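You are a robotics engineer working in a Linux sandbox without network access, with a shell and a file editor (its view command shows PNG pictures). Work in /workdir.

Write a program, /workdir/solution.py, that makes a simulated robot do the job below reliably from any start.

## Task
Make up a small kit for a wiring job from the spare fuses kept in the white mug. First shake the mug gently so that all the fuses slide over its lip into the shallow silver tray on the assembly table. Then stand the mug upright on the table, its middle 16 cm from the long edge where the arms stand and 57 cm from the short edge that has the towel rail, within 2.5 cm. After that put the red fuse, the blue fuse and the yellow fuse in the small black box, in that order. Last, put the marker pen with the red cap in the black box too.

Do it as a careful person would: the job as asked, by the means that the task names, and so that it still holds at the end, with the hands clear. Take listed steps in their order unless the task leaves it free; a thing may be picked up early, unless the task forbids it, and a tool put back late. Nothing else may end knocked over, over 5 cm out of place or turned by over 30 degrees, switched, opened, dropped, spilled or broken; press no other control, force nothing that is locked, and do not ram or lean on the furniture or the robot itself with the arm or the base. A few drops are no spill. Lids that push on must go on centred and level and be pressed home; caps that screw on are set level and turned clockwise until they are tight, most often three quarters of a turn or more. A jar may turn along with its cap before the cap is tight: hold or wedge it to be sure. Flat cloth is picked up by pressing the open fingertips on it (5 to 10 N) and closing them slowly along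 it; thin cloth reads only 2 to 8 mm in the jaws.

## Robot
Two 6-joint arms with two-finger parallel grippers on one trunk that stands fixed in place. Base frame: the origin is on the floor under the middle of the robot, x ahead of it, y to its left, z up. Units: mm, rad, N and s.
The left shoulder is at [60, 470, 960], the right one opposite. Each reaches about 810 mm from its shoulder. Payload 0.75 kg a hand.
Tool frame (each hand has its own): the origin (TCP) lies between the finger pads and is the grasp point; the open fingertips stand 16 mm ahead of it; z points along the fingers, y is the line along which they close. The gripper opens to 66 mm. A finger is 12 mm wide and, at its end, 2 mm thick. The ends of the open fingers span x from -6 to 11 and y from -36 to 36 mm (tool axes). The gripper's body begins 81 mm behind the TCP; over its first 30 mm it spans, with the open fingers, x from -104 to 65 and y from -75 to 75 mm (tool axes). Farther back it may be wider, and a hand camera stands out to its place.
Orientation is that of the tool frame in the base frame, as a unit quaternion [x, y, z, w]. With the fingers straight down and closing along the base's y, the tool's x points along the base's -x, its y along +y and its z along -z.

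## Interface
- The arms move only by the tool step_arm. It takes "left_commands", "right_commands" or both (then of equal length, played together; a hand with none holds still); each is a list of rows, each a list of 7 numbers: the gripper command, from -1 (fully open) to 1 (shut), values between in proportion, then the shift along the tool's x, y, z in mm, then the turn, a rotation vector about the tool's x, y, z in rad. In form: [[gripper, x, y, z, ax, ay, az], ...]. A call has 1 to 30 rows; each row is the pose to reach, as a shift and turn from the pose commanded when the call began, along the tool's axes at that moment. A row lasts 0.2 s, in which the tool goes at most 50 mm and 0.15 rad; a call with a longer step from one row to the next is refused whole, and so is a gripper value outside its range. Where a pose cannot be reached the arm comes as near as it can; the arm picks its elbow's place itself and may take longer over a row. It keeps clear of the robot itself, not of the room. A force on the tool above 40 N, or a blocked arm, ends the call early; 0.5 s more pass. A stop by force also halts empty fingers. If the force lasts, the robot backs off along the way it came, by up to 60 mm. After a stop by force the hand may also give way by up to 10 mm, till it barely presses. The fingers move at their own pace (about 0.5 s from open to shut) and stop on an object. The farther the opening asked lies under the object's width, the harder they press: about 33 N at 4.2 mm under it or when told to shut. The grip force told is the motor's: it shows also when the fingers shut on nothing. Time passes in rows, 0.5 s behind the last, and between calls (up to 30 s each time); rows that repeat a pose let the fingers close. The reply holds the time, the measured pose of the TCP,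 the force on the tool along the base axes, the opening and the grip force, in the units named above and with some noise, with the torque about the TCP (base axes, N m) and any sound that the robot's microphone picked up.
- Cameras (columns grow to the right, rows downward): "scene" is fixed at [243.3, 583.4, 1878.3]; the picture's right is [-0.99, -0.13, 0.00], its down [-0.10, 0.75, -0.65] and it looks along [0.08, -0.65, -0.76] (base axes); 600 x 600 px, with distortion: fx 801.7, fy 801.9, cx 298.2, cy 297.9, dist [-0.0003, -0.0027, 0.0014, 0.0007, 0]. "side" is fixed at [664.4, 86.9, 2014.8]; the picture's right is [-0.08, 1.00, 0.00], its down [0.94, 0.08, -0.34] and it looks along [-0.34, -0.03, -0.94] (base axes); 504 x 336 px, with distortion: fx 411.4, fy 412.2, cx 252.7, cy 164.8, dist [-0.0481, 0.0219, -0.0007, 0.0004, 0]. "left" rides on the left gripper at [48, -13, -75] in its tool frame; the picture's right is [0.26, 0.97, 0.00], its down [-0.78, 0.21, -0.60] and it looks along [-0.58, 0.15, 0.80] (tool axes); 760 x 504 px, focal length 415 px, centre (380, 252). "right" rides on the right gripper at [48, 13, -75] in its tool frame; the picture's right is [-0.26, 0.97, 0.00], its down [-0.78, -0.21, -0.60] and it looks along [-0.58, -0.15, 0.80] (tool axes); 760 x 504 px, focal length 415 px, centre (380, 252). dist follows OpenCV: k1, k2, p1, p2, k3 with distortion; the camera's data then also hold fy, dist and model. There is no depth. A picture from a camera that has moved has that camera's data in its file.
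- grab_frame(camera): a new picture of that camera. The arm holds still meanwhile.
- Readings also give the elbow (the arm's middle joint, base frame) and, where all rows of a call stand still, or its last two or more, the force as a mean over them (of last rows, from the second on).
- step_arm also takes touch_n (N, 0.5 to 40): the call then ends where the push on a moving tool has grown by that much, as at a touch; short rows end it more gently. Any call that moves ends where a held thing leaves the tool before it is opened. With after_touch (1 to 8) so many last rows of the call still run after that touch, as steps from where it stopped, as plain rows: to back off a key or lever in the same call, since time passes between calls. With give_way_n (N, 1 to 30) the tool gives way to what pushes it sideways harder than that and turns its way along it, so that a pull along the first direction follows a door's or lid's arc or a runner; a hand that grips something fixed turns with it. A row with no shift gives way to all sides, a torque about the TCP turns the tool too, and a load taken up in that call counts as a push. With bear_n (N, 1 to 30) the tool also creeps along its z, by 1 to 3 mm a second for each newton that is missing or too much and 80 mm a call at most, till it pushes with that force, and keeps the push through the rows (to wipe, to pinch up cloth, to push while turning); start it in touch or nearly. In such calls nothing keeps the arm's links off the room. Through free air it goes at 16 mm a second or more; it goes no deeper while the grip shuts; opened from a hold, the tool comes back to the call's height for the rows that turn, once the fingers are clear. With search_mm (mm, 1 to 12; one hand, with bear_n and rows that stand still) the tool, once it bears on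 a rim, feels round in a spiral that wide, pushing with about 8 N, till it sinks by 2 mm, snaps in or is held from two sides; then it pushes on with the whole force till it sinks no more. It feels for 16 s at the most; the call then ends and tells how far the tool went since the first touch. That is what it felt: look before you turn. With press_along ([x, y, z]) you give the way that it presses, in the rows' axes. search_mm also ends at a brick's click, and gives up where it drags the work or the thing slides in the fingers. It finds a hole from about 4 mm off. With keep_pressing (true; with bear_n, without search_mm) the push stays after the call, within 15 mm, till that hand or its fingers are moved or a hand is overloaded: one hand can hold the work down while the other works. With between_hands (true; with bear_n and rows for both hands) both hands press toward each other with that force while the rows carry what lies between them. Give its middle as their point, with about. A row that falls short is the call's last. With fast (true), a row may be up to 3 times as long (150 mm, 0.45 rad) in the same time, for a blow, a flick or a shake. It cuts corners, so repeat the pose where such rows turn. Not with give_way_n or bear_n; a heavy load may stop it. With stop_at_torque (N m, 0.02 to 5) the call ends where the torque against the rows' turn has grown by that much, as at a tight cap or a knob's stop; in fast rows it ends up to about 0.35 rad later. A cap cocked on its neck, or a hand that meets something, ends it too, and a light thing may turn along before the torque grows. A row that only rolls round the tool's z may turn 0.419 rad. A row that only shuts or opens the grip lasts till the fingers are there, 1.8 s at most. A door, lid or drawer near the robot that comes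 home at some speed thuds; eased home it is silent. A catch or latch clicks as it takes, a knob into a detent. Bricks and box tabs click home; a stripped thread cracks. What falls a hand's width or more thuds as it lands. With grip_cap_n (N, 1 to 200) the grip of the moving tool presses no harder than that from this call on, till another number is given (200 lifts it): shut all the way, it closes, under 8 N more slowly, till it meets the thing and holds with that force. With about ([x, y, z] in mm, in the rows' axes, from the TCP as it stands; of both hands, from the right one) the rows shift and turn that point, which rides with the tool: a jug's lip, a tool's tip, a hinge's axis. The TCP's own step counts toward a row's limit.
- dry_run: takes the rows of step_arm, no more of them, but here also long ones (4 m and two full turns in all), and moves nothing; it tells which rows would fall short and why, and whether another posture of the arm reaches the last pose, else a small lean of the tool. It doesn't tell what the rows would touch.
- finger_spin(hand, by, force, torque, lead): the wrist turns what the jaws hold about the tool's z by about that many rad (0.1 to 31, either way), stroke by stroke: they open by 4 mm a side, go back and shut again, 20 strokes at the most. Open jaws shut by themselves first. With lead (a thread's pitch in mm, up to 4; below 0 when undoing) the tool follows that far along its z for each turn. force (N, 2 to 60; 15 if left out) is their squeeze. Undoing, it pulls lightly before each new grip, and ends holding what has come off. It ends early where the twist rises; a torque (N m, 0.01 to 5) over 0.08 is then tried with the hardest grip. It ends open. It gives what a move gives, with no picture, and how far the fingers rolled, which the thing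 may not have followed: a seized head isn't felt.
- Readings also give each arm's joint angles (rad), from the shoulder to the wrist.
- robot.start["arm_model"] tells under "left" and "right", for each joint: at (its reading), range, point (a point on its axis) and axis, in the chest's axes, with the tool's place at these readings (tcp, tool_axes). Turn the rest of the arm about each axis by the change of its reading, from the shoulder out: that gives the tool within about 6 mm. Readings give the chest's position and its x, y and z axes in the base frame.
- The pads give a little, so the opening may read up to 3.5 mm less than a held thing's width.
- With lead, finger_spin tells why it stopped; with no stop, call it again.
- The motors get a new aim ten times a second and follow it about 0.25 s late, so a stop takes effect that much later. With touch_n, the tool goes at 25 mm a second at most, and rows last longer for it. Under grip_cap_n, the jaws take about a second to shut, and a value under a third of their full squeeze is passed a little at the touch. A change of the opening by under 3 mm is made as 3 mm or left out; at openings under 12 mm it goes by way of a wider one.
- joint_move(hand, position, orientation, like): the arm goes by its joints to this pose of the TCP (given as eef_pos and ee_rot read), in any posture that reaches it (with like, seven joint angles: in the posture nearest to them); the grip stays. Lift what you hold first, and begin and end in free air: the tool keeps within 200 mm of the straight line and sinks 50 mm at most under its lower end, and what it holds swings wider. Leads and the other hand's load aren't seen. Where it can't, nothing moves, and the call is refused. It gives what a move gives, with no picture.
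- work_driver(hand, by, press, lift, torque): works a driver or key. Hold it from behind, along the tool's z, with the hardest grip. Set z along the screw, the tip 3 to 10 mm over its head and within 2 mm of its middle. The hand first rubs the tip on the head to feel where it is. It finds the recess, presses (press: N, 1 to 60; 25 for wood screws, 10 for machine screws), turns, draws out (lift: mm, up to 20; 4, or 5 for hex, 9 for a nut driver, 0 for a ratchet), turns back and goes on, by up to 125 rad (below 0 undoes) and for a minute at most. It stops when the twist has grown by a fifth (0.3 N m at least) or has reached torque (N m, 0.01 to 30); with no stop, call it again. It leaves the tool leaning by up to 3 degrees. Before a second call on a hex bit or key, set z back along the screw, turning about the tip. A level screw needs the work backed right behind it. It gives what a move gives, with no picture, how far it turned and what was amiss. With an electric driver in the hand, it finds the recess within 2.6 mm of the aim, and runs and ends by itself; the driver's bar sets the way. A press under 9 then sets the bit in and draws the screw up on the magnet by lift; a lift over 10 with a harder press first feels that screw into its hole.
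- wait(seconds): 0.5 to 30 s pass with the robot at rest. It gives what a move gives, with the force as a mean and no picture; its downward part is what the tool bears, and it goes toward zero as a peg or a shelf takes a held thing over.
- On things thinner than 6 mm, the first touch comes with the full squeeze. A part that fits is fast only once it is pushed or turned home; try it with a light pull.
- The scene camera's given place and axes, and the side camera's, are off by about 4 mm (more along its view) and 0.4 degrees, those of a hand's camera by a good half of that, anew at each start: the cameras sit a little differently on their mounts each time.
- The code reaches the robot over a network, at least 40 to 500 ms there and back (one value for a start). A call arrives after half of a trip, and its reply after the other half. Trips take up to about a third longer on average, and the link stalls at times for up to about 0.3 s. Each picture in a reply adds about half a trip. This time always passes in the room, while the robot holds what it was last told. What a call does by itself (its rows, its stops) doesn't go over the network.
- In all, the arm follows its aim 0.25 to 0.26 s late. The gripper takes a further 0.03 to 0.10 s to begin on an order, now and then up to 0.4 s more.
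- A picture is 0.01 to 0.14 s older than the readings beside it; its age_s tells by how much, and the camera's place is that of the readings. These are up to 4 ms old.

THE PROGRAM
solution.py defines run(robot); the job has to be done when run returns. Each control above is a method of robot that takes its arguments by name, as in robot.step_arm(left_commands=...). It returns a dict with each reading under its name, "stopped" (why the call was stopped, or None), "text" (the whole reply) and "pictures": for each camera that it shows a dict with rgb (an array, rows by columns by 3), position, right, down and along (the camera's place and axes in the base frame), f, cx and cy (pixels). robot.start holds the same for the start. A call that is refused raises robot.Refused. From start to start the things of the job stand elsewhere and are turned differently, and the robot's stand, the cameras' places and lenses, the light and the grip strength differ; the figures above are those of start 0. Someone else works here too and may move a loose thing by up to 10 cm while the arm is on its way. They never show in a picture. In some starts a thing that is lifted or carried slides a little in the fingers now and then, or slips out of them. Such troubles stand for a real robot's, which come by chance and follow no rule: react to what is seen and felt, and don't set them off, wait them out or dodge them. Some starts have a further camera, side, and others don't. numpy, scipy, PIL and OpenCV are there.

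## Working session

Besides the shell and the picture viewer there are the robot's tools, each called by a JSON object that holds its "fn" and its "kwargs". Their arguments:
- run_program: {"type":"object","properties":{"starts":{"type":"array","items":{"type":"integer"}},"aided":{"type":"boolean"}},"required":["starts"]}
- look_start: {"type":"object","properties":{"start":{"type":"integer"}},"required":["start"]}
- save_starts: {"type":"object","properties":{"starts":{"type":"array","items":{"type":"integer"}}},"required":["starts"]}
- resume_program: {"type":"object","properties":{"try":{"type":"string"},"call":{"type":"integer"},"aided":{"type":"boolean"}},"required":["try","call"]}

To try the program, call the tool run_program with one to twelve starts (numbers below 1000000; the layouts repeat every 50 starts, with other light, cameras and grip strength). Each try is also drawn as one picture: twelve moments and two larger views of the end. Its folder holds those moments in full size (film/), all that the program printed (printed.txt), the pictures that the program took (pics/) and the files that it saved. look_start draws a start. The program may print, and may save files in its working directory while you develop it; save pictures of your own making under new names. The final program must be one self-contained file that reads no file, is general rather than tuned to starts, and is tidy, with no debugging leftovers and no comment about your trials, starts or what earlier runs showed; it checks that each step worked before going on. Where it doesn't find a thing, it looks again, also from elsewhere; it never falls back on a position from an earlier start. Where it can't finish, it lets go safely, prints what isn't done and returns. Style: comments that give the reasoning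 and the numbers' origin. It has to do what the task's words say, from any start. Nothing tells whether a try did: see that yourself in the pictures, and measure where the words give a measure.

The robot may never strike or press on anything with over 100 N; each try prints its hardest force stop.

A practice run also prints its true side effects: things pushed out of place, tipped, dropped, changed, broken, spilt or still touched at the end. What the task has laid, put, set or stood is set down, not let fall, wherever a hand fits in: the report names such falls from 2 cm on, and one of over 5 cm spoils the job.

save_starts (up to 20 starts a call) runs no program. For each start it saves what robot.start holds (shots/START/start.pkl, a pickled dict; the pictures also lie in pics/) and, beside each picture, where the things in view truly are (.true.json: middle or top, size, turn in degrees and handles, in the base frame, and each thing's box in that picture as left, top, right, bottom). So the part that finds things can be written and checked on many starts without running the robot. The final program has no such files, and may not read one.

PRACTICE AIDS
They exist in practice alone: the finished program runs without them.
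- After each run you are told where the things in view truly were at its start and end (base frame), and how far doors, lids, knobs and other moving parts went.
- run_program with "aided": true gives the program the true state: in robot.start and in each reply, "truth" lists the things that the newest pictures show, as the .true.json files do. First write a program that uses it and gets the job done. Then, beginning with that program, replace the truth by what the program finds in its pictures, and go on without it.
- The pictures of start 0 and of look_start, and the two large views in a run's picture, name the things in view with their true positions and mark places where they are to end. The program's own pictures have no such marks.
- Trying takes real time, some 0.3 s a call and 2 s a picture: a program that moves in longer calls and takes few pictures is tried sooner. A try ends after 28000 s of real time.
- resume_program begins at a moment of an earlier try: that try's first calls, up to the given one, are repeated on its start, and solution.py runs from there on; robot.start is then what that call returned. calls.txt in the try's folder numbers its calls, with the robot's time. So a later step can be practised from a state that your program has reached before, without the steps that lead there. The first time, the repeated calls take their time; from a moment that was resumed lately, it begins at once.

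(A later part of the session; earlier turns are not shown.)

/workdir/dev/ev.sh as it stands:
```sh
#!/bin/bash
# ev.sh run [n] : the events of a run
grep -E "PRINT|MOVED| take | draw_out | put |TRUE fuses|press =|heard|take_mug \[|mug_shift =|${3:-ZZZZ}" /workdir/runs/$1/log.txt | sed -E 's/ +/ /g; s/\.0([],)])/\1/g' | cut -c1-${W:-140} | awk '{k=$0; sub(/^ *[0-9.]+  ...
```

View /workdir/v/a.png

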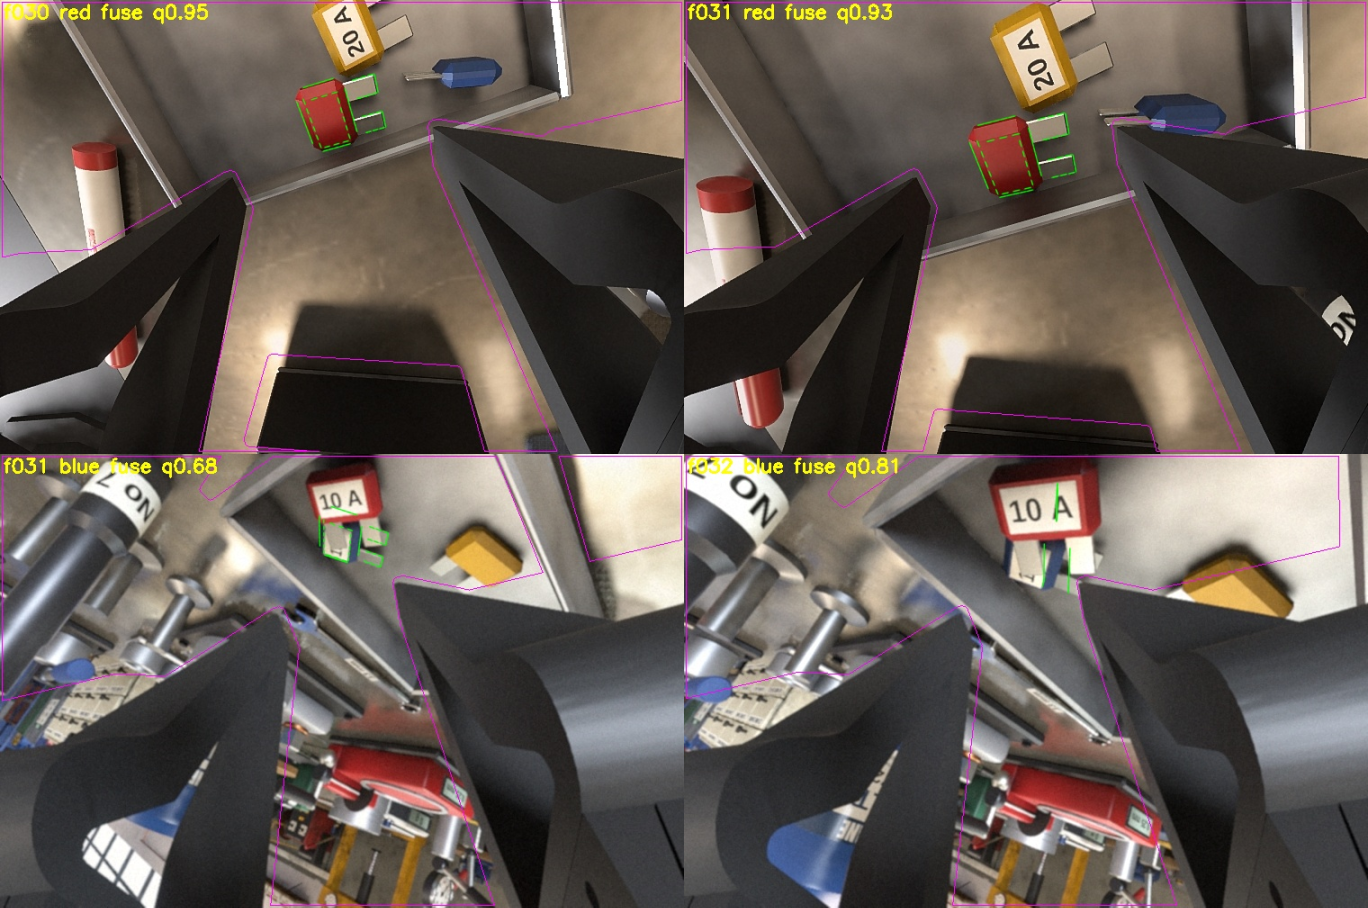

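{"fn": "run_program", "kwargs": {"starts": [44,49,36,42,53,54,55,57,58,60,61,70], "aided": true}}

```text
start 44: the program ran to its end; ended at 852 s after 361 calls; force stops 0; side effects: none; picture: runs/030_start44/film.png
truly, at the start (base frame, mm): mug middle [362.0, 180.0, 967.0], turned -180.0 degrees; parts tray middle [381.0, -13.0, 935.0], turned 87.0 degrees; assembly table top [632.0, -173.0, 920.0], turned -90.0 degrees; fuse middle [382.0, 168.0, 931.0], turned -90.0 degrees; parts tray middle [354.0, -308.0, 947.0], turned -80.0 degrees; fuse middle [382.0, 193.0, 936.0], turned -90.0 degrees; fuse middle [382.0, 195.0, 943.0], turned -98.0 degrees; marker pen middle [256.0, -40.0, 929.0], turned -55.0 degrees; sponge middle [535.0, -350.0, 936.0]; spanner middle [525.0, 70.0, 923.0], turned -86.0 degrees; fitted oil filter middle [650.0, 40.0, 1028.0], turned -90.0 degrees; test port plug middle [650.0, 125.0, 973.0], turned -90.0 degrees; fuel injector middle [525.0, -120.0, 995.0], turned -90.0 degrees; piston middle [620.0, -230.0, 972.0], turned -70.0 degrees
truly, at the end (base frame, mm): mug middle [370.0, 172.0, 967.0], turned -168.0 degrees; parts tray middle [386.0, -8.0, 935.0], turned 87.0 degrees; assembly table top [632.0, -173.0, 920.0], turned -90.0 degrees; fuse middle [378.0, -301.0, 928.0], turned -90.0 degrees; parts tray middle [355.0, -307.0, 947.0], turned -80.0 degrees; fuse middle [334.0, -308.0, 928.0], turned 90.0 degrees; fuse middle [365.0, -344.0, 928.0], turned -76.0 degrees; marker pen middle [353.0, -302.0, 941.0], turned -122.0 degrees; radiator cap middle [520.0, 485.0, 935.0], turned -10.0 degrees; cap tester pump handle middle [606.0, 570.0, 1063.0], turned to -0.0 degrees (shut 0.0,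 open 35.0); sponge middle [535.0, -350.0, 936.0]; cap tester bleed button middle [584.0, 614.0, 941.0], slid to -0.0 (shut 0.0, open 6.0); piston middle [620.0, -230.0, 972.0], turned -70.0 degrees
truly, parts that move: cap tester pump handle turns from 0 (shut) to 35 (open) degrees: -0 at the start, -0 to -0 on the way, -0 at the end; cap tester bleed button slides from 0 (shut) to 6 (open) mm: -0 at the start, -0 to -0 on the way, -0 at the end; ring filer crank turns from 0 (shut) to 360 (open) degrees: 0 at the start, 0 to 0 on the way, 0 at the end
All done. setbacks 1
RESULT mug axis [ 8.6 -4. ] cpu 190 setbacks 1

start 49: the program ran to its end; ended at 543 s after 268 calls; force stops 0; side effects: none; picture: runs/030_start49/film.png
truly, at the start (base frame, mm): mug middle [412.0, 80.0, 967.0], turned -180.0 degrees; parts tray middle [445.0, -61.0, 935.0], turned -25.0 degrees; assembly table top [682.0, -272.0, 920.0], turned -90.0 degrees; fuse middle [432.0, 68.0, 931.0], turned -90.0 degrees; parts tray middle [414.0, -328.0, 947.0], turned -114.0 degrees; fuse middle [432.0, 93.0, 936.0], turned -90.0 degrees; fuse middle [432.0, 95.0, 943.0], turned -98.0 degrees; marker pen middle [303.0, -118.0, 929.0], turned -92.0 degrees; cap tester pump handle middle [656.0, 470.0, 1063.0], turned to -0.0 degrees (shut 0.0, open 35.0); radiator cap middle [570.0, 385.0, 935.0], turned -10.0 degrees; fuel injector middle [575.0, -220.0, 995.0], turned -90.0 degrees; cap tester bleed button middle [634.0, 514.0, 941.0], slid to -0.0 (shut 0.0, open 6.0); spanner middle [575.0, -30.0, 923.0], turned -86.0 degrees
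truly, at the end (base frame, mm): mug middle [416.0, 79.0, 967.0], turned 155.0 degrees; parts tray middle [445.0, -60.0, 935.0], turned -25.0 degrees; assembly table top [682.0, -272.0, 920.0], turned -90.0 degrees; fuse middle [433.0, -335.0, 928.0], turned 156.0 degrees; parts tray middle [429.0, -334.0, 947.0], turned -111.0 degrees; fuse middle [409.0, -361.0, 928.0], turned -25.0 degrees; fuse middle [449.0, -304.0, 928.0], turned -113.0 degrees; marker pen middle [423.0, -337.0, 940.0], turned -68.0 degrees; sponge middle [585.0, -450.0, 936.0]; radiator cap middle [570.0, 385.0, 935.0], turned -10.0 degrees; cap tester pump handle middle [656.0, 470.0, 1063.0], turned to -0.0 degrees (shut 0.0, open 35.0); cap tester bleed button middle [634.0, 514.0, 941.0], slid to -0.0 (shut 0.0, open 6.0); fuel injector middle [575.0, -220.0, 995.0], turned -90.0 degrees; piston middle [670.0, -330.0, 972.0], turned -70.0 degrees
truly, parts that move: cap tester pump handle turns from 0 (shut) to 35 (open) degrees: -0 at the start, -0 to -0 on the way, -0 at the end; cap tester bleed button slides from 0 (shut) to 6 (open) mm: -0 at the start, -0 to -0 on the way, -0 at the end
All done. setbacks 0
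RESULT mug axis [  3.2 -10. ] cpu 140 setbacks 0

start 36: the program ran to its end; ended at 885 s after 455 calls; force stops 0; side effects: none; picture: runs/030_start36/film.png
truly, at the start (base frame, mm): mug middle [362.0, 180.0, 967.0], turned -180.0 degrees; parts tray middle [395.0, 5.0, 935.0], turned 102.0 degrees; assembly table top [632.0, -173.0, 920.0], turned -90.0 degrees; fuse middle [382.0, 168.0, 931.0], turned -90.0 degrees; parts tray middle [403.0, -304.0, 947.0], turned -15.0 degrees; fuse middle [382.0, 193.0, 936.0], turned -90.0 degrees; fuse middle [382.0, 195.0, 943.0], turned -98.0 degrees; marker pen middle [253.0, -123.0, 929.0], turned 121.0 degrees; sponge middle [535.0, -350.0, 936.0]; spanner middle [525.0, 70.0, 923.0], turned -86.0 degrees; radiator cap middle [520.0, 485.0, 935.0], turned -10.0 degrees; test port plug middle [650.0, 125.0, 973.0], turned -90.0 degrees; fitted oil filter middle [650.0, 40.0, 1028.0], turned -90.0 degrees; piston middle [620.0, -230.0, 972.0], turned -70.0 degrees
truly, at the end (base frame, mm): mug middle [368.0, 171.0, 967.0], turned 178.0 degrees; parts tray middle [395.0, 5.0, 935.0], turned 102.0 degrees; assembly table top [632.0, -173.0, 920.0], turned -90.0 degrees; fuse middle [420.0, -303.0, 928.0], turned -108.0 degrees; parts tray middle [403.0, -300.0, 947.0], turned -14.0 degrees; fuse middle [371.0, -280.0, 928.0], turned -47.0 degrees; fuse middle [379.0, -319.0, 928.0], turned 173.0 degrees; marker pen middle [395.0, -304.0, 941.0], turned -56.0 degrees; radiator cap middle [520.0, 485.0, 935.0], turned -10.0 degrees; cap tester pump handle middle [606.0, 570.0, 1063.0], turned to -0.0 degrees (shut 0.0, open 35.0); sponge middle [535.0, -350.0, 936.0]; cap tester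 bleed button middle [584.0, 614.0, 941.0], slid to -0.0 (shut 0.0, open 6.0); radiator cap middle [670.0, 485.0, 935.0], turned 10.0 degrees; piston middle [620.0, -230.0, 972.0], turned -70.0 degrees
truly, parts that move: cap tester pump handle turns from 0 (shut) to 35 (open) degrees: -0 at the start, -0 to -0 on the way, -0 at the end; cap tester bleed button slides from 0 (shut) to 6 (open) mm: -0 at the start, -0 to -0 on the way, -0 at the end; ring filer crank turns from 0 (shut) to 360 (open) degrees: 0 at the start, 0 to 0 on the way, 0 at the end
All done. setbacks 0
RESULT mug axis [ 7.  -9.7] cpu 176 setbacks 0

start 42: the program ran to its end; ended at 538 s after 260 calls; force stops 0; side effects: none; picture: runs/030_start42/film.png
truly, at the start (base frame, mm): mug middle [462.0, 80.0, 967.0], turned -180.0 degrees; parts tray middle [489.0, -76.0, 935.0], turned -166.0 degrees; assembly table top [732.0, -272.0, 920.0], turned -90.0 degrees; fuse middle [482.0, 68.0, 931.0], turned -90.0 degrees; parts tray middle [458.0, -358.0, 947.0], turned -127.0 degrees; fuse middle [482.0, 93.0, 936.0], turned -90.0 degrees; fuse middle [482.0, 95.0, 943.0], turned -98.0 degrees; marker pen middle [346.0, -151.0, 929.0], turned -70.0 degrees; radiator cap middle [620.0, 385.0, 935.0], turned -10.0 degrees; sponge middle [635.0, -450.0, 936.0]; cap tester pump handle middle [706.0, 470.0, 1063.0], turned to -0.0 degrees (shut 0.0, open 35.0); cap tester bleed button middle [684.0, 514.0, 941.0], slid to -0.0 (shut 0.0, open 6.0); fuel injector middle [625.0, -220.0, 995.0], turned -90.0 degrees
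truly, at the end (base frame, mm): mug middle [472.0, 80.0, 967.0], turned 176.0 degrees; parts tray middle [492.0, -80.0, 935.0], turned -166.0 degrees; assembly table top [732.0, -272.0, 920.0], turned -90.0 degrees; fuse middle [463.0, -354.0, 928.0], turned 125.0 degrees; parts tray middle [455.0, -356.0, 947.0], turned -127.0 degrees; fuse middle [443.0, -394.0, 928.0], turned -114.0 degrees; fuse middle [464.0, -324.0, 933.0], turned -82.0 degrees; marker pen middle [453.0, -353.0, 941.0], turned -167.0 degrees; radiator cap middle [620.0, 385.0, 935.0], turned -10.0 degrees; sponge middle [635.0, -450.0, 936.0]; cap tester pump handle middle [706.0, 470.0, 1063.0], turned to -0.0 degrees (shut 0.0, open 35.0); cap tester bleed button middle [684.0, 514.0, 941.0], slid to -0.0 (shut 0.0, open 6.0); fuel injector middle [625.0, -220.0, 995.0], turned -90.0 degrees
truly, parts that move: cap tester pump handle turns from 0 (shut) to 35 (open) degrees: -0 at the start, -0 to -0 on the way, -0 at the end; cap tester bleed button slides from 0 (shut) to 6 (open) mm: -0 at the start, -0 to -0 on the way, -0 at the end; ring filer crank turns from 0 (shut) to 360 (open) degrees: 0 at the start, 0 to 0 on the way, 0 at the end
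All done. setbacks 0
RESULT mug axis [11.  -2.3] cpu 164 setbacks 0

start 53: the program ran to its end; ended at 700 s after 299 calls; force stops 0; side effects: none; picture: runs/030_start53/film.png
truly, at the start (base frame, mm): mug middle [412.0, 130.0, 967.0], turned -180.0 degrees; parts tray middle [441.0, -88.0, 935.0], turned -128.0 degrees; assembly table top [682.0, -223.0, 920.0], turned -90.0 degrees; fuse middle [432.0, 118.0, 931.0], turned -90.0 degrees; parts tray middle [397.0, -306.0, 947.0], turned -56.0 degrees; fuse middle [432.0, 143.0, 936.0], turned -90.0 degrees; fuse middle [432.0, 145.0, 943.0], turned -98.0 degrees; marker pen middle [300.0, 9.0, 929.0], turned 91.0 degrees; radiator cap middle [570.0, 435.0, 935.0], turned -10.0 degrees; sponge middle [585.0, -400.0, 936.0]; cap tester pump handle middle [656.0, 520.0, 1063.0], turned to -0.0 degrees (shut 0.0, open 35.0); cap tester bleed button middle [634.0, 564.0, 941.0], slid to -0.0 (shut 0.0, open 6.0); fuel injector middle [575.0, -170.0, 995.0], turned -90.0 degrees
truly, at the end (base frame, mm): mug middle [417.0, 113.0, 967.0], turned -159.0 degrees; parts tray middle [444.0, -85.0, 935.0], turned -128.0 degrees; assembly table top [682.0, -223.0, 920.0], turned -90.0 degrees; fuse middle [414.0, -315.0, 928.0], turned -50.0 degrees; parts tray middle [398.0, -306.0, 947.0], turned -56.0 degrees; fuse middle [384.0, -290.0, 928.0], turned 39.0 degrees; fuse middle [417.0, -272.0, 928.0], turned -52.0 degrees; marker pen middle [398.0, -299.0, 941.0], turned 81.0 degrees; sponge middle [585.0, -400.0, 936.0]; fuel injector middle [575.0, -170.0, 995.0], turned -90.0 degrees
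truly, parts that move: cap tester pump handle turns from 0 (shut) to 35 (open) degrees: -0 at the start, -0 to -0 on the way, -0 at the end; cap tester bleed button slides from 0 (shut) to 6 (open) mm: -0 at the start, -0 to -0 on the way, -0 at the end; ring filer crank turns from 0 (shut) to 360 (open) degrees: 0 at the start, 0 to 0 on the way, 0 at the end
All done. setbacks 0
RESULT mug axis [  4.7 -10.2] cpu 164 setbacks 0

start 54: the program ran to its end; ended at 524 s after 232 calls; force stops 0; side effects: none; picture: runs/030_start54/film.png
truly, at the start (base frame, mm): mug middle [412.0, 130.0, 967.0], turned -180.0 degrees; parts tray middle [462.0, -25.0, 935.0], turned -71.0 degrees; assembly table top [682.0, -223.0, 920.0], turned -90.0 degrees; fuse middle [432.0, 118.0, 931.0], turned -90.0 degrees; parts tray middle [398.0, -315.0, 947.0], turned 106.0 degrees; fuse middle [432.0, 143.0, 936.0], turned -90.0 degrees; fuse middle [432.0, 145.0, 943.0], turned -98.0 degrees; marker pen middle [307.0, -24.0, 929.0], turned -125.0 degrees; radiator cap middle [570.0, 435.0, 935.0], turned -10.0 degrees; sponge middle [585.0, -400.0, 936.0]; cap tester pump handle middle [656.0, 520.0, 1063.0], turned to -0.0 degrees (shut 0.0, open 35.0); cap tester bleed button middle [634.0, 564.0, 941.0], slid to -0.0 (shut 0.0, open 6.0); fuel injector middle [575.0, -170.0, 995.0], turned -90.0 degrees
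truly, at the end (base frame, mm): mug middle [414.0, 125.0, 967.0], turned -164.0 degrees; parts tray middle [462.0, -29.0, 935.0], turned -71.0 degrees; assembly table top [682.0, -223.0, 920.0], turned -90.0 degrees; fuse middle [401.0, -305.0, 928.0], turned 8.0 degrees; parts tray middle [399.0, -312.0, 947.0], turned 106.0 degrees; fuse middle [398.0, -350.0, 928.0], turned -170.0 degrees; fuse middle [400.0, -276.0, 932.0], turned 100.0 degrees; marker pen middle [395.0, -310.0, 941.0], turned 146.0 degrees; radiator cap middle [570.0, 435.0, 935.0], turned -10.0 degrees; sponge middle [585.0, -400.0, 936.0]; cap tester pump handle middle [656.0, 520.0, 1063.0], turned to -0.0 degrees (shut 0.0, open 35.0); cap tester bleed button middle [634.0, 564.0, 941.0], slid to -0.0 (shut 0.0, open 6.0); fuel injector middle [575.0, -170.0, 995.0], turned -90.0 degrees
truly, parts that move: cap tester pump handle turns from 0 (shut) to 35 (open) degrees: -0 at the start, -0 to -0 on the way, -0 at the end; cap tester bleed button slides from 0 (shut) to 6 (open) mm: -0 at the start, -0 to -0 on the way, -0 at the end; ring filer crank turns from 0 (shut) to 360 (open) degrees: 0 at the start, 0 to 0 on the way, 0 at the end
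All done. setbacks 0
RESULT mug axis [2.3 0.2] cpu 123 setbacks 0

start 55: the program ran to its end; ended at 687 s after 283 calls; force stops 0; side effects: none; picture: runs/030_start55/film.png
truly, at the start (base frame, mm): mug middle [462.0, 130.0, 967.0], turned -180.0 degrees; parts tray middle [470.0, -75.0, 935.0], turned 108.0 degrees; assembly table top [732.0, -223.0, 920.0], turned -90.0 degrees; fuse middle [482.0, 118.0, 931.0], turned -90.0 degrees; parts tray middle [464.0, -280.0, 947.0], turned -65.0 degrees; fuse middle [482.0, 143.0, 936.0], turned -90.0 degrees; fuse middle [482.0, 145.0, 943.0], turned -98.0 degrees; marker pen middle [348.0, -147.0, 929.0], turned -96.0 degrees; radiator cap middle [620.0, 435.0, 935.0], turned -10.0 degrees; sponge middle [635.0, -400.0, 936.0]; cap tester pump handle middle [706.0, 520.0, 1063.0], turned to -0.0 degrees (shut 0.0, open 35.0)
truly, at the end (base frame, mm): mug middle [465.0, 128.0, 967.0], turned -160.0 degrees; parts tray middle [474.0, -73.0, 935.0], turned 109.0 degrees; assembly table top [732.0, -223.0, 920.0], turned -90.0 degrees; fuse middle [476.0, -281.0, 928.0], turned -50.0 degrees; parts tray middle [465.0, -279.0, 947.0], turned -65.0 degrees; fuse middle [439.0, -244.0, 928.0], turned 110.0 degrees; fuse middle [447.0, -300.0, 928.0], turned -155.0 degrees; marker pen middle [459.0, -274.0, 941.0], turned -107.0 degrees; radiator cap middle [620.0, 435.0, 935.0], turned -10.0 degrees; sponge middle [635.0, -400.0, 936.0]; cap tester pump handle middle [706.0, 520.0, 1063.0], turned to -0.0 degrees (shut 0.0, open 35.0)
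truly, parts that move: cap tester pump handle turns from 0 (shut) to 35 (open) degrees: -0 at the start, -0 to -0 on the way, -0 at the end; cap tester bleed button slides from 0 (shut) to 6 (open) mm: -0 at the start, -0 to -0 on the way, -0 at the end; ring filer crank turns from 0 (shut) to 360 (open) degrees: 0 at the start, 0 to 0 on the way, 0 at the end
All done. setbacks 0
RESULT mug axis [2.9 4.5] cpu 152 setbacks 0

start 57: the program ran to its end; ended at 603 s after 268 calls; force stops 0; side effects: none; picture: runs/030_start57/film.png
truly, at the start (base frame, mm): mug middle [462.0, 80.0, 967.0], turned 180.0 degrees; parts tray middle [492.0, -68.0, 935.0], turned 65.0 degrees; assembly table top [732.0, -273.0, 920.0], turned -90.0 degrees; fuse middle [482.0, 68.0, 931.0], turned -90.0 degrees; parts tray middle [391.0, -293.0, 947.0], turned -119.0 degrees; fuse middle [482.0, 92.0, 936.0], turned -90.0 degrees; fuse middle [482.0, 95.0, 943.0], turned -98.0 degrees; marker pen middle [350.0, -39.0, 929.0], turned 86.0 degrees; fuel injector middle [625.0, -220.0, 995.0], turned -90.0 degrees
truly, at the end (base frame, mm): mug middle [468.0, 81.0, 967.0], turned -167.0 degrees; parts tray middle [493.0, -68.0, 935.0], turned 65.0 degrees; assembly table top [732.0, -273.0, 920.0], turned -90.0 degrees; fuse middle [387.0, -292.0, 928.0], turned -110.0 degrees; parts tray middle [391.0, -294.0, 947.0], turned -119.0 degrees; fuse middle [409.0, -258.0, 928.0], turned 70.0 degrees; fuse middle [413.0, -321.0, 928.0], turned -39.0 degrees; marker pen middle [384.0, -296.0, 941.0], turned -79.0 degrees; sponge middle [635.0, -450.0, 936.0]; fuel injector middle [625.0, -220.0, 995.0], turned -90.0 degrees
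truly, parts that move: cap tester pump handle turns from 0 (shut) to 35 (open) degrees: -0 at the start, -0 to -0 on the way, -0 at the end; cap tester bleed button slides from 0 (shut) to 6 (open) mm: -0 at the start, -0 to -0 on the way, -0 at the end; ring filer crank turns from 0 (shut) to 360 (open) degrees: 0 at the start, 0 to 0 on the way, 0 at the end
All done. setbacks 0
RESULT mug axis [6.5 5.3] cpu 130 setbacks 0

start 58: the program ran to its end; ended at 539 s after 257 calls; force stops 0; side effects: none; picture: runs/030_start58/film.png
truly, at the start (base frame, mm): mug middle [412.0, 130.0, 967.0], turned -180.0 degrees; parts tray middle [452.0, -1.0, 935.0], turned -17.0 degrees; assembly table top [682.0, -223.0, 920.0], turned -90.0 degrees; fuse middle [432.0, 118.0, 931.0], turned -90.0 degrees; parts tray middle [436.0, -316.0, 947.0], turned 162.0 degrees; fuse middle [432.0, 143.0, 936.0], turned -90.0 degrees; fuse middle [432.0, 145.0, 943.0], turned -98.0 degrees; marker pen middle [326.0, -153.0, 929.0], turned -170.0 degrees; radiator cap middle [570.0, 435.0, 935.0], turned -10.0 degrees; sponge middle [585.0, -400.0, 936.0]; cap tester pump handle middle [656.0, 520.0, 1063.0], turned to -0.0 degrees (shut 0.0, open 35.0); cap tester bleed button middle [634.0, 564.0, 941.0], slid to -0.0 (shut 0.0, open 6.0); fuel injector middle [575.0, -170.0, 995.0], turned -90.0 degrees
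truly, at the end (base frame, mm): mug middle [418.0, 121.0, 967.0], turned -171.0 degrees; parts tray middle [452.0, -1.0, 935.0], turned -17.0 degrees; assembly table top [682.0, -223.0, 920.0], turned -90.0 degrees; fuse middle [439.0, -314.0, 928.0], turned -10.0 degrees; parts tray middle [436.0, -323.0, 947.0], turned 162.0 degrees; fuse middle [428.0, -348.0, 928.0], turned 80.0 degrees; fuse middle [410.0, -282.0, 928.0], turned -132.0 degrees; marker pen middle [436.0, -320.0, 940.0], turned 122.0 degrees; radiator cap middle [570.0, 435.0, 935.0], turned -10.0 degrees; sponge middle [585.0, -400.0, 936.0]; cap tester pump handle middle [656.0, 520.0, 1063.0], turned to -0.0 degrees (shut 0.0, open 35.0); cap tester bleed button middle [634.0, 564.0, 941.0], slid to -0.0 (shut 0.0, open 6.0); fuel injector middle [575.0, -170.0, 995.0], turned -90.0 degrees
truly, parts that move: cap tester pump handle turns from 0 (shut) to 35 (open) degrees: -0 at the start, -0 to -0 on the way, -0 at the end; cap tester bleed button slides from 0 (shut) to 6 (open) mm: -0 at the start, -0 to -0 on the way, -0 at the end; ring filer crank turns from 0 (shut) to 360 (open) degrees: 0 at the start, 0 to 0 on the way, 0 at the end
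All done. setbacks 0
RESULT mug axis [ 6.8 -6. ] cpu 141 setbacks 0

start 60: the program ran to its end; ended at 736 s after 368 calls; force stops 0; side effects: none; picture: runs/030_start60/film.png
truly, at the start (base frame, mm): mug middle [412.0, 130.0, 967.0], turned -180.0 degrees; parts tray middle [452.0, -9.0, 935.0], turned 94.0 degrees; assembly table top [682.0, -223.0, 920.0], turned -90.0 degrees; fuse middle [432.0, 118.0, 931.0], turned -90.0 degrees; parts tray middle [441.0, -285.0, 947.0], turned 124.0 degrees; fuse middle [432.0, 145.0, 943.0], turned -98.0 degrees; marker pen middle [297.0, 14.0, 929.0], turned 86.0 degrees; radiator cap middle [570.0, 435.0, 935.0], turned -10.0 degrees; sponge middle [585.0, -400.0, 936.0]; cap tester pump handle middle [656.0, 520.0, 1063.0], turned to -0.0 degrees (shut 0.0, open 35.0); cap tester bleed button middle [634.0, 564.0, 941.0], slid to -0.0 (shut 0.0, open 6.0); fuel injector middle [575.0, -170.0, 995.0], turned -90.0 degrees
truly, at the end (base frame, mm): mug middle [421.0, 113.0, 967.0], turned -112.0 degrees; parts tray middle [393.0, -58.0, 935.0], turned 96.0 degrees; assembly table top [682.0, -223.0, 920.0], turned -90.0 degrees; fuse middle [452.0, -266.0, 928.0], turned -32.0 degrees; parts tray middle [446.0, -278.0, 947.0], turned 125.0 degrees; fuse middle [416.0, -297.0, 928.0], turned -30.0 degrees; fuse middle [469.0, -304.0, 928.0], turned -138.0 degrees; marker pen middle [447.0, -281.0, 941.0], turned 86.0 degrees; radiator cap middle [570.0, 435.0, 935.0], turned -10.0 degrees; sponge middle [585.0, -400.0, 936.0]; fuel injector middle [575.0, -170.0, 995.0], turned -90.0 degrees
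truly, parts that move: cap tester pump handle turns from 0 (shut) to 35 (open) degrees: -0 at the start, -0 to -0 on the way, -0 at the end; cap tester bleed button slides from 0 (shut) to 6 (open) mm: -0 at the start, -0 to -0 on the way, -0 at the end; ring filer crank turns from 0 (shut) to 360 (open) degrees: 0 at the start, 0 to 0 on the way, 0 at the end
All done. setbacks 2
RESULT mug axis [-1.9  0.6] cpu 169 setbacks 2

start 61: the program ran to its end; ended at 572 s after 268 calls; force stops 0; side effects: none; picture: runs/030_start61/film.png
truly, at the start (base frame, mm): mug middle [412.0, 230.0, 967.0], turned -180.0 degrees; parts tray middle [435.0, 66.0, 935.0], turned 82.0 degrees; assembly table top [682.0, -123.0, 920.0], turned -90.0 degrees; fuse middle [432.0, 218.0, 931.0], turned -90.0 degrees; parts tray middle [388.0, -123.0, 947.0], turned 12.0 degrees; fuse middle [432.0, 243.0, 936.0], turned -90.0 degrees; fuse middle [432.0, 245.0, 943.0], turned -98.0 degrees; marker pen middle [303.0, 51.0, 929.0], turned -120.0 degrees; sponge middle [585.0, -300.0, 936.0]; spanner middle [575.0, 120.0, 923.0], turned -86.0 degrees
truly, at the end (base frame, mm): mug middle [421.0, 227.0, 967.0], turned -163.0 degrees; parts tray middle [435.0, 65.0, 935.0], turned 82.0 degrees; assembly table top [682.0, -123.0, 920.0], turned -90.0 degrees; fuse middle [395.0, -121.0, 928.0], turned -55.0 degrees; parts tray middle [387.0, -124.0, 947.0], turned 12.0 degrees; fuse middle [362.0, -139.0, 928.0], turned 107.0 degrees; fuse middle [365.0, -98.0, 928.0], turned 20.0 degrees; marker pen middle [383.0, -127.0, 941.0], turned -127.0 degrees; sponge middle [585.0, -300.0, 936.0]
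truly, parts that move: cap tester pump handle turns from 0 (shut) to 35 (open) degrees: -0 at the start, -0 to -0 on the way, -0 at the end; cap tester bleed button slides from 0 (shut) to 6 (open) mm: -0 at the start, -0 to -0 on the way, -0 at the end; ring filer crank turns from 0 (shut) to 360 (open) degrees: 0 at the start, 0 to 0 on the way, 0 at the end
All done. setbacks 1
RESULT mug axis [9.2 2.6] cpu 154 setbacks 1

start 70: the program ran to its end; ended at 500 s after 239 calls; force stops 0; side effects: none; picture: runs/030_start70/film.png
truly, at the start (base frame, mm): mug middle [362.0, 130.0, 967.0], turned -180.0 degrees; parts tray middle [430.0, -10.0, 935.0], turned -86.0 degrees; assembly table top [632.0, -223.0, 920.0], turned -90.0 degrees; fuse middle [382.0, 118.0, 931.0], turned -90.0 degrees; parts tray middle [361.0, -321.0, 947.0], turned 5.0 degrees; fuse middle [382.0, 143.0, 936.0], turned -90.0 degrees; fuse middle [382.0, 145.0, 943.0], turned -98.0 degrees; marker pen middle [263.0, 22.0, 929.0], turned 100.0 degrees; sponge middle [535.0, -400.0, 936.0]; spanner middle [525.0, 20.0, 923.0], turned -86.0 degrees; fuel injector middle [525.0, -170.0, 995.0], turned -90.0 degrees; piston middle [620.0, -280.0, 972.0], turned -70.0 degrees; radiator cap middle [520.0, 435.0, 935.0], turned -10.0 degrees; test port plug middle [650.0, 75.0, 973.0], turned -90.0 degrees; fitted oil filter middle [650.0, -10.0, 1028.0], turned -90.0 degrees
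truly, at the end (base frame, mm): mug middle [367.0, 121.0, 967.0], turned -166.0 degrees; parts tray middle [432.0, -9.0, 935.0], turned -86.0 degrees; assembly table top [632.0, -223.0, 920.0], turned -90.0 degrees; fuse middle [362.0, -321.0, 928.0], turned 88.0 degrees; parts tray middle [366.0, -319.0, 947.0], turned 5.0 degrees; fuse middle [403.0, -298.0, 928.0], turned 130.0 degrees; fuse middle [370.0, -354.0, 928.0], turned 2.0 degrees; marker pen middle [367.0, -318.0, 941.0], turned -33.0 degrees; radiator cap middle [520.0, 435.0, 935.0], turned -10.0 degrees; cap tester pump handle middle [606.0, 520.0, 1063.0], turned to -0.0 degrees (shut 0.0, open 35.0); sponge middle [535.0, -400.0, 936.0]; cap tester bleed button middle [584.0, 564.0, 941.0], slid to -0.0 (shut 0.0, open 6.0); fuel injector middle [525.0, -170.0, 995.0], turned -90.0 degrees; piston middle [620.0, -280.0, 972.0], turned -70.0 degrees; radiator cap middle [670.0, 435.0, 935.0], turned 10.0 degrees
truly, parts that move: cap tester pump handle turns from 0 (shut) to 35 (open) degrees: -0 at the start, -0 to -0 on the way, -0 at the end; cap tester bleed button slides from 0 (shut) to 6 (open) mm: -0 at the start, -0 to -0 on the way, -0 at the end; ring filer crank turns from 0 (shut) to 360 (open) degrees: 0 at the start, 0 to 0 on the way, 0 at the end; cap tester clamp turns from -80 (shut) to 0 (open) degrees: -80 at the start, -80 to -80 on the way, -80 at the end
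All done. setbacks 0
RESULT mug axis [ 5.4 -4.4] cpu 120 setbacks 0
```

```bash
cd /workdir; W=150 dev/ev.sh 030_start60 45 "LOAD"; echo; W=150 dev/ev.sh 030_start36 70 "Surprise|slide"
```

```text
 15.0 mug_shift = [-0. -0.3 0. ] 
 15.0 take_mug [-0. -0.3 0. ]
 42.0 press = 0.4 | off [-1.4 0.3 0.1]
 47.0 MOVED tray [452, -9, 935] 94.0 -> [393, -58, 935] 96.0 0
 47.0 LOAD mug [ 405.6 121.7 1013. ] tilt 5.7 true(last pic) {'centre': [407, 124, 1013], 'tilt': 6, 'yaw': -174.0}
 49.2 LOAD mug [ 409.9 127.1 1030.2] tilt 0.3 true(last pic) {'centre': [407, 124, 1013], 'tilt': 6, 'yaw': -174.0}
 49.2 LOAD mug [ 409.9 127.1 1030.2] tilt 0.3 true(last pic) {'centre': [407, 124, 1013], 'tilt': 6, 'yaw': -174.0}
 54.5 LOAD mug [ 398.9 -64.3 1045.4] tilt 83.4 true(last pic) {'centre': [407, 124, 1013], 'tilt': 6, 'yaw': -174.0}
 54.5 PRINT Setback: the tray seems to have been moved
 62.9 LOAD mug [ 408.1 123.6 1025.6] tilt 1.3 true(last pic) {'centre': [398, -63, 1045], 'tilt': 85, 'yaw': -82.0}
 62.9 LOAD mug [ 407.5 123.8 1026.5] tilt 1.3 true(last pic) {'centre': [410, 126, 1027], 'tilt': 7, 'yaw': -171.0}
 81.6 press = 7.8 | off [ 1.1 -2. 7.8]
 92.2 mug_shift = [-3.3 2.3 0. ] 
 92.2 take_mug [-3.3 2.3 0. ]
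 119.4 press = 0.2 | off [ 0.1 -0.5 1.2]
 124.4 LOAD mug [ 414.9 114.7 1009.8] tilt 9.2 true(last pic) {'centre': [417, 115, 1012], 'tilt': 6, 'yaw': -156.0}
 127.1 LOAD mug [ 414.6 118.5 1030.7] tilt 0.4 true(last pic) {'centre': [417, 115, 1012], 'tilt': 6, 'yaw': -156.0}
 127.1 LOAD mug [ 414.6 118.5 1030.7] tilt 0.4 true(last pic) {'centre': [417, 115, 1012], 'tilt': 6, 'yaw': -156.0}
 132.2 LOAD mug [ 325.8 -97.7 1046.9] tilt 82.9 true(last pic) {'centre': [417, 115, 1012], 'tilt': 6, 'yaw': -156.0}
 136.1 LOAD mug [ 336.2 -119.6 1029.3] tilt 98.0 true(last pic) {'centre': [327, -101, 1046], 'tilt': 82, 'yaw': -112.0}
 141.1 LOAD mug [ 346.6 -86.1 1031.7] tilt 105.9 true(last pic) {'centre': [337, -123, 1028], 'tilt': 97, 'yaw': -23.0}
 145.4 LOAD mug [ 349.9 -111.1 1048.9] tilt 113.7 true(last pic) {'centre': [346, -90, 1029], 'tilt': 105, 'yaw': -1.0}
 150.8 LOAD mug [ 365.7 -72.9 1034.8] tilt 122.1 true(last pic) {'centre': [350, -115, 1046], 'tilt': 112, 'yaw': 12.0}
 155.4 LOAD mug [ 369.6 -101.3 1050.7] tilt 130.0 true(last pic) {'centre': [364, -78, 1031], 'tilt': 121, 'yaw': 15.0}
 158.2 LOAD mug [ 318.8 -97.8 1026.2] tilt 84.6 true(last pic) {'centre': [364, -78, 1031], 'tilt': 121, 'yaw': 15.0}
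 163.2 LOAD mug [ 414.6 118.7 1028.9] tilt 1.0 true(last pic) {'centre': [364, -78, 1031], 'tilt': 121, 'yaw': 15.0}
 163.2 LOAD mug [ 415.1 119.1 1027.5] tilt 2.3 true(last pic) {'centre': [417, 117, 1033], 'tilt': 8, 'yaw': -159.0}
 179.5 press = 5.7 | off [ 1.9 -0.7 5.7]
 193.5 TRUE fuses [([383, -94, 928], -49, 180), ([492, 16, 934], 40, 90), ([393, -32, 928], 128, 180)]
 203.3 mug_shift = [-4.9 2.1 0. ] 
 203.3 take_mug [-4.9 2.1 0. ]
 230.3 press = -0.5 | off [-2.3 -1.3 -1.6]
 231.8 PRINT Setback: the fingers missed the handle
 244.9 MOVED mug [423, 115, 967] -135.0 -> [432, 103, 967] -116.0 0
 255.3 mug_shift = [-9.6 10.1 0. ] 
 255.3 take_mug [-9.6 10.1 0. ]
 283.4 press = 2.0 | off [-5. 0.4 -0.4]
 288.2 LOAD mug [ 435.6 106. 1008.4] tilt 10.3 true(last pic) {'centre': [427, 100, 1009], 'tilt': 13, 'yaw': -110.0}
 290.9 LOAD mug [ 429.4 120. 1030.7] tilt 0.3 true(last pic) {'centre': [427, 100, 1009], 'tilt': 13, 'yaw': -110.0}
 290.9 LOAD mug [ 429.4 120. 1030.7] tilt 0.3 true(last pic) {'centre': [427, 100, 1009], 'tilt': 13, 'yaw': -110.0}
 296.1 LOAD mug [ 337. -94.3 1038.1] tilt 82.7 true(last pic) {'centre': [427, 100, 1009], 'tilt': 13, 'yaw': -110.0}
 299.8 LOAD mug [ 353.8 -113.8 1029. ] tilt 97.7 true(last pic) {'centre': [336, -95, 1042], 'tilt': 85, 'yaw': -69.0}
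 304.2 LOAD mug [ 351.4 -84.2 1030.4] tilt 105.9 true(last pic) {'centre': [353, -113, 1031], 'tilt': 99, 'yaw': -29.0}
 308.3 LOAD mug [ 365.7 -100.8 1042.7] tilt 114.1 true(last pic) {'centre': [350, -83, 1030], 'tilt': 107, 'yaw': -15.0}
 313.5 LOAD mug [ 367.9 -71.3 1034.4] tilt 121.6 true(last pic) {'centre': [364, -101, 1042], 'tilt': 116, 'yaw': -2.0}

 18.8 mug_shift = [-0.2 -0.6 0. ] 
 18.8 take_mug [-0.2 -0.6 0. ]
 47.8 press = 0.5 | off [0.2 0.3 0.4]
 106.9 press = 9.1 | off [ 1.5 -3. 10.2]
 121.5 TRUE fuses [([410, 23, 933], -65, 160), ([370, -1, 933], 29, 20), ([387, 19, 928], 25, 0)]
 132.1 mug_shift = [-7.7 10.3 0. ] 
 132.1 take_mug [-7.7 10.3 0. ]
 158.9 press = -0.3 | off [-0.3 -0.5 0.2]
 184.5 press = 4.2 | off [ 2.2 -0.2 5.4]
 194.9 mug_shift = [-11.2 8. 0. ] 
 194.9 take_mug [-11.2 8. 0. ]
 222.0 press = -0.7 | off [-0.9 -0.1 -1.4]
 248.7 press = 7.0 | off [ 3.1 -3.1 11.8]
 259.2 mug_shift = [-9.9 9.4 0. ] 
 259.2 take_mug [-9.9 9.4 0. ]
 286.8 press = -0.2 | off [-0.4 0.4 -1.2]
 310.9 press = 3.4 | off [-0. -0.5 4.7]
 322.3 mug_shift = [-12.9 15.8 0. ] 
 322.3 take_mug [-12.9 15.8 0. ]
 349.1 press = 0.6 | off [-1. 1.1 -0.8]
 374.9 press = 7.2 | off [ 0.9 -1.9 9.5]
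 386.2 mug_shift = [-7.7 10.6 0. ] 
 386.2 take_mug [-7.7 10.6 0. ]
 414.1 press = 0.2 | off [-0.4 0.4 -0.1]
 438.9 press = 5.9 | off [ 0.4 -0.8 7.4]
 450.6 mug_shift = [-6. 11.8 0. ] 
 450.6 take_mug [-6. 11.8 0. ]
 478.6 press = -0.1 | off [-0.8 0.2 -0.5]
 503.4 press = 4.4 | off [ 1.7 -2. 7.8]
 514.5 mug_shift = [-6. 9.3 0. ] 
 523.4 take right red fuse Plan(1.3 at [410. 19.9 944.1] h 20 p 60 open 45)
 552.8 press = -0.0 | off [-0.5 0.3 -0. ]
 560.3 put right box
 590.7 press = 4.7 | off [2.5 0.8 5.9]
 602.2 TRUE fuses [([421, -305, 928], -109, 180), ([368, -4, 932], 22, 19), ([388, 13, 928], 22, 0)]
 612.4 take right blue fuse Plan(2.2 at [361.2 -0.7 940.4] h -170 p 70 open 48)
 646.8 press = 5.2 | off [2.9 2. 6.3]
 654.2 put right box
 682.2 press = 8.5 | off [1.7 0.5 8.8]
 694.4 TRUE fuses [([422, -303, 928], -109, 180), ([376, -278, 928], -43, 0), ([391, 15, 928], 21, 0)]
 706.5 take right yellow fuse Plan(1.0 at [394.8 12.4 940.2] h -73 p 60 open 45)
 734.0 press = 2.8 | off [-0.5 1. 3.3]
 741.9 put right box
 769.8 press = 4.3 | off [1.9 0.6 4.5]
 780.6 TRUE fuses [([422, -303, 928], -109, 180), ([376, -278, 928], -43, 0), ([383, -316, 932], 167, 15)]
 806.7 take right pen Plan(0.0 at [ 236.8 -116.1 939.2] h -245 p 90 open 34)
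 824.5 press = 0.5 | off [-0.4 -0.1 0.5]
 831.5 put right box
 857.1 press = 1.3 | off [-0.1 0.9 1.3]
 869.3 TRUE fuses [([420, -303, 928], -108, 180), ([371, -280, 928], -47, 0), ([379, -319, 928], 173, 0)]
 879.8 mug_shift = [-6. 9.3 0. ] 
 884.6 PRINT All done.
 884.6 PRINT RESULT mug axis [ 7. -9.7] cpu 176
```

```bash
cd /workdir && W=150 dev/ev.sh 030_start49 45 "drop ="; echo; W=150 dev/ev.sh 030_start44 70 "Surprise|slide"
```

```text
 19.9 mug_shift = [-0.1 0. 0. ] 
 19.9 take_mug [-0.1 0. 0. ]
 46.8 press = 0.4 | off [-1.2 -0.2 0.4]
 88.7 MOVED box [413, -328, 947] -114.0 -> [427, -335, 947] -111.0 0
 106.2 press = 7.0 | off [0.6 2.2 7.3]
 117.9 TRUE fuses [([480, -100, 928], 169, 180), ([468, -40, 928], -168, 180), ([433, -20, 928], -110, 180)]
 128.8 mug_shift = [-3.1 8. 0. ] 
 136.8 draw_out right red fuse Plan(0.5 at [482.4 -90.1 945.2] h 57 p 70 open 0) [-22.3 20.1 0. ]
 170.2 press = 8.8 | off [3.1 0.8 9.9]
 184.9 TRUE fuses [([469, -86, 928], 169, 180), ([468, -40, 928], -168, 180), ([433, -20, 928], -110, 180)]
 188.5 take right red fuse Plan(0.3 at [472. -82.1 935.3] h 78 p 70 open 45)
 222.3 press = 2.8 | off [ 1. -0.1 5.4]
 229.2 put right box
 229.2 drop = Plan(1.2 at [ 428.9 -333.3 943.2] h 65 p 75 open 36) 
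 254.5 press = 3.3 | off [5.3 0.5 4.6]
 265.2 TRUE fuses [([432, -335, 928], 156, 180), ([468, -40, 928], -168, 180), ([433, -20, 928], -110, 180)]
 276.1 take right blue fuse Plan(2.9 at [470. -46.9 931.9] h -87 p 60 open 37)
 304.4 press = 2.6 | off [0. 2.3 3.5]
 311.4 put right box
 311.4 drop = Plan(6.6 at [ 406.2 -359.9 946. ] h 65 p 90 open 36) 
 339.6 press = 1.4 | off [1.4 0.3 2.1]
 350.2 TRUE fuses [([432, -335, 928], 156, 180), ([410, -360, 932], -25, 165), ([432, -19, 928], -112, 180)]
 365.5 take right yellow fuse Plan(1.1 at [432.7 -19.1 934.9] h 68 p 70 open 48)
 391.3 press = 3.3 | off [0.3 1.4 6.8]
 398.4 put right box
 398.4 drop = Plan(3.6 at [ 447.2 -298.1 943.4] h 66 p 75 open 39) 
 427.2 press = 3.6 | off [2.5 0.1 3.9]
 439.5 TRUE fuses [([433, -335, 928], 156, 180), ([411, -359, 932], -25, 165), ([449, -304, 928], -113, 180)]
 463.7 take right pen Plan(0.0 at [ 301.3 -107.7 938.3] h 87 p 90 open 34)
 481.6 press = 1.6 | off [1. 1.4 4.3]
 488.0 put right box
 488.0 drop = Plan(2.8 at [ 427.4 -325.3 959.1] h -250 p 81 open 24) 
 510.8 press = -1.5 | off [-0.6 -0.9 -1.5]
 523.3 TRUE fuses [([433, -335, 928], 156, 180), ([409, -361, 928], -25, 180), ([449, -304, 928], -113, 180)]
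 536.7 mug_shift = [-3.1 7.9 0. ] 
 542.6 PRINT All done.
 542.6 PRINT RESULT mug axis [ 3.2 -10. ] cpu 140

 22.5 mug_shift = [0.2 0.4 0. ] 
 22.5 take_mug [0.2 0.4 0. ]
 54.3 press = 0.6 | off [-0.8 0.9 -0.4]
 122.8 press = 3.4 | off [ 1.1 -1.1 4.5]
 138.2 TRUE fuses [([403, -38, 928], -36, 180), ([368, -25, 932], -114, 163), ([346, 4, 928], -1, 0)]
 149.2 mug_shift = [-5.5 16. 0. ] 
 149.2 take_mug [-5.5 16. 0. ]
 179.6 press = 0.7 | off [-0.1 0.7 0.3]
 208.9 press = 6.9 | off [ 2.5 -1.8 8.3]
 220.6 mug_shift = [-6.7 4. 0. ] 
 231.1 take right red fuse Plan(1.8 at [393.4 -48.4 949.9] h 62 p 60 open 45)
 267.1 press = 7.8 | off [2.2 3.4 8.8]
 271.0 PRINT Setback: the fingers didn't close on the red fuse alone
 284.9 TRUE fuses [([395, -31, 928], -39, 180), ([369, -13, 928], -129, 180), ([348, 20, 928], -6, 0)]
 289.1 take right blue fuse Plan(3.3 at [359.4 -4.3 941.8] h -232 p 60 open 45)
 329.8 press = 2.9 | off [-0.6 1.1 6.2]
 337.8 put right tray
 365.8 press = 4.4 | off [0.7 2.1 4.7]
 378.0 TRUE fuses [([395, -30, 928], -39, 180), ([361, -46, 928], 118, 180), ([347, 23, 928], -4, 0)]
 383.3 take right red fuse Plan(1.0 at [383.5 -29.2 942.6] h 51 p 70 open 53)
 422.1 press = 3.1 | off [-0.5 2.1 3.6]
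 431.0 put right box
 460.9 press = 4.4 | off [2.4 1.1 5.9]
 472.8 TRUE fuses [([377, -302, 928], -90, 180), ([361, -45, 928], 118, 180), ([348, 24, 928], -4, 0)]
 484.6 take right blue fuse Plan(0.1 at [366.5 -40.2 940.8] h 29 p 80 open 45)
 514.1 press = 2.8 | off [0.2 2.4 5. ]
 522.2 put right box
 553.6 press = 4.7 | off [ 0.8 -0.4 5. ]
 565.7 TRUE fuses [([378, -301, 928], -90, 180), ([334, -308, 928], 90, 180), ([349, 25, 928], -4, 0)]
 581.1 draw_out right yellow fuse Plan(0.7 at [349.5 32.1 951.1] h -270 p 65 open 0) [ 19.1 -23.2 -0. ]
 620.9 press = 8.9 | off [ 0.8 2. 10.9]
 637.7 TRUE fuses [([378, -301, 928], -90, 180), ([334, -308, 928], 90, 180), ([365, 8, 928], -4, 0)]
 646.3 take right yellow fuse Plan(1.8 at [361.4 9.4 944.5] h 3 p 60 open 48)
 678.2 press = 4.4 | off [2.6 0.3 4.8]
 686.4 put right box
 719.5 press = 2.3 | off [0.3 0.9 3. ]
 733.3 TRUE fuses [([378, -301, 928], -90, 180), ([334, -308, 928], 90, 180), ([365, -344, 928], -76, 0)]
 760.9 take right pen Plan(0.0 at [243.6 -32.2 937.6] h -235 p 90 open 34)
 769.5 MOVED pen [256, -40, 929] -55.0 -> [277, -62, 929] -55.0 0
 784.0 press = 1.3 | off [ 1.6 -0.6 1.3]
 792.4 put right box
 819.1 press = 0.3 | off [0. 0.7 0.3]
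 845.9 mug_shift = [-7.3 4. 0. ] 
 852.0 PRINT All done.
 852.0 PRINT RESULT mug axis [ 8.6 -4. ] cpu 190
```

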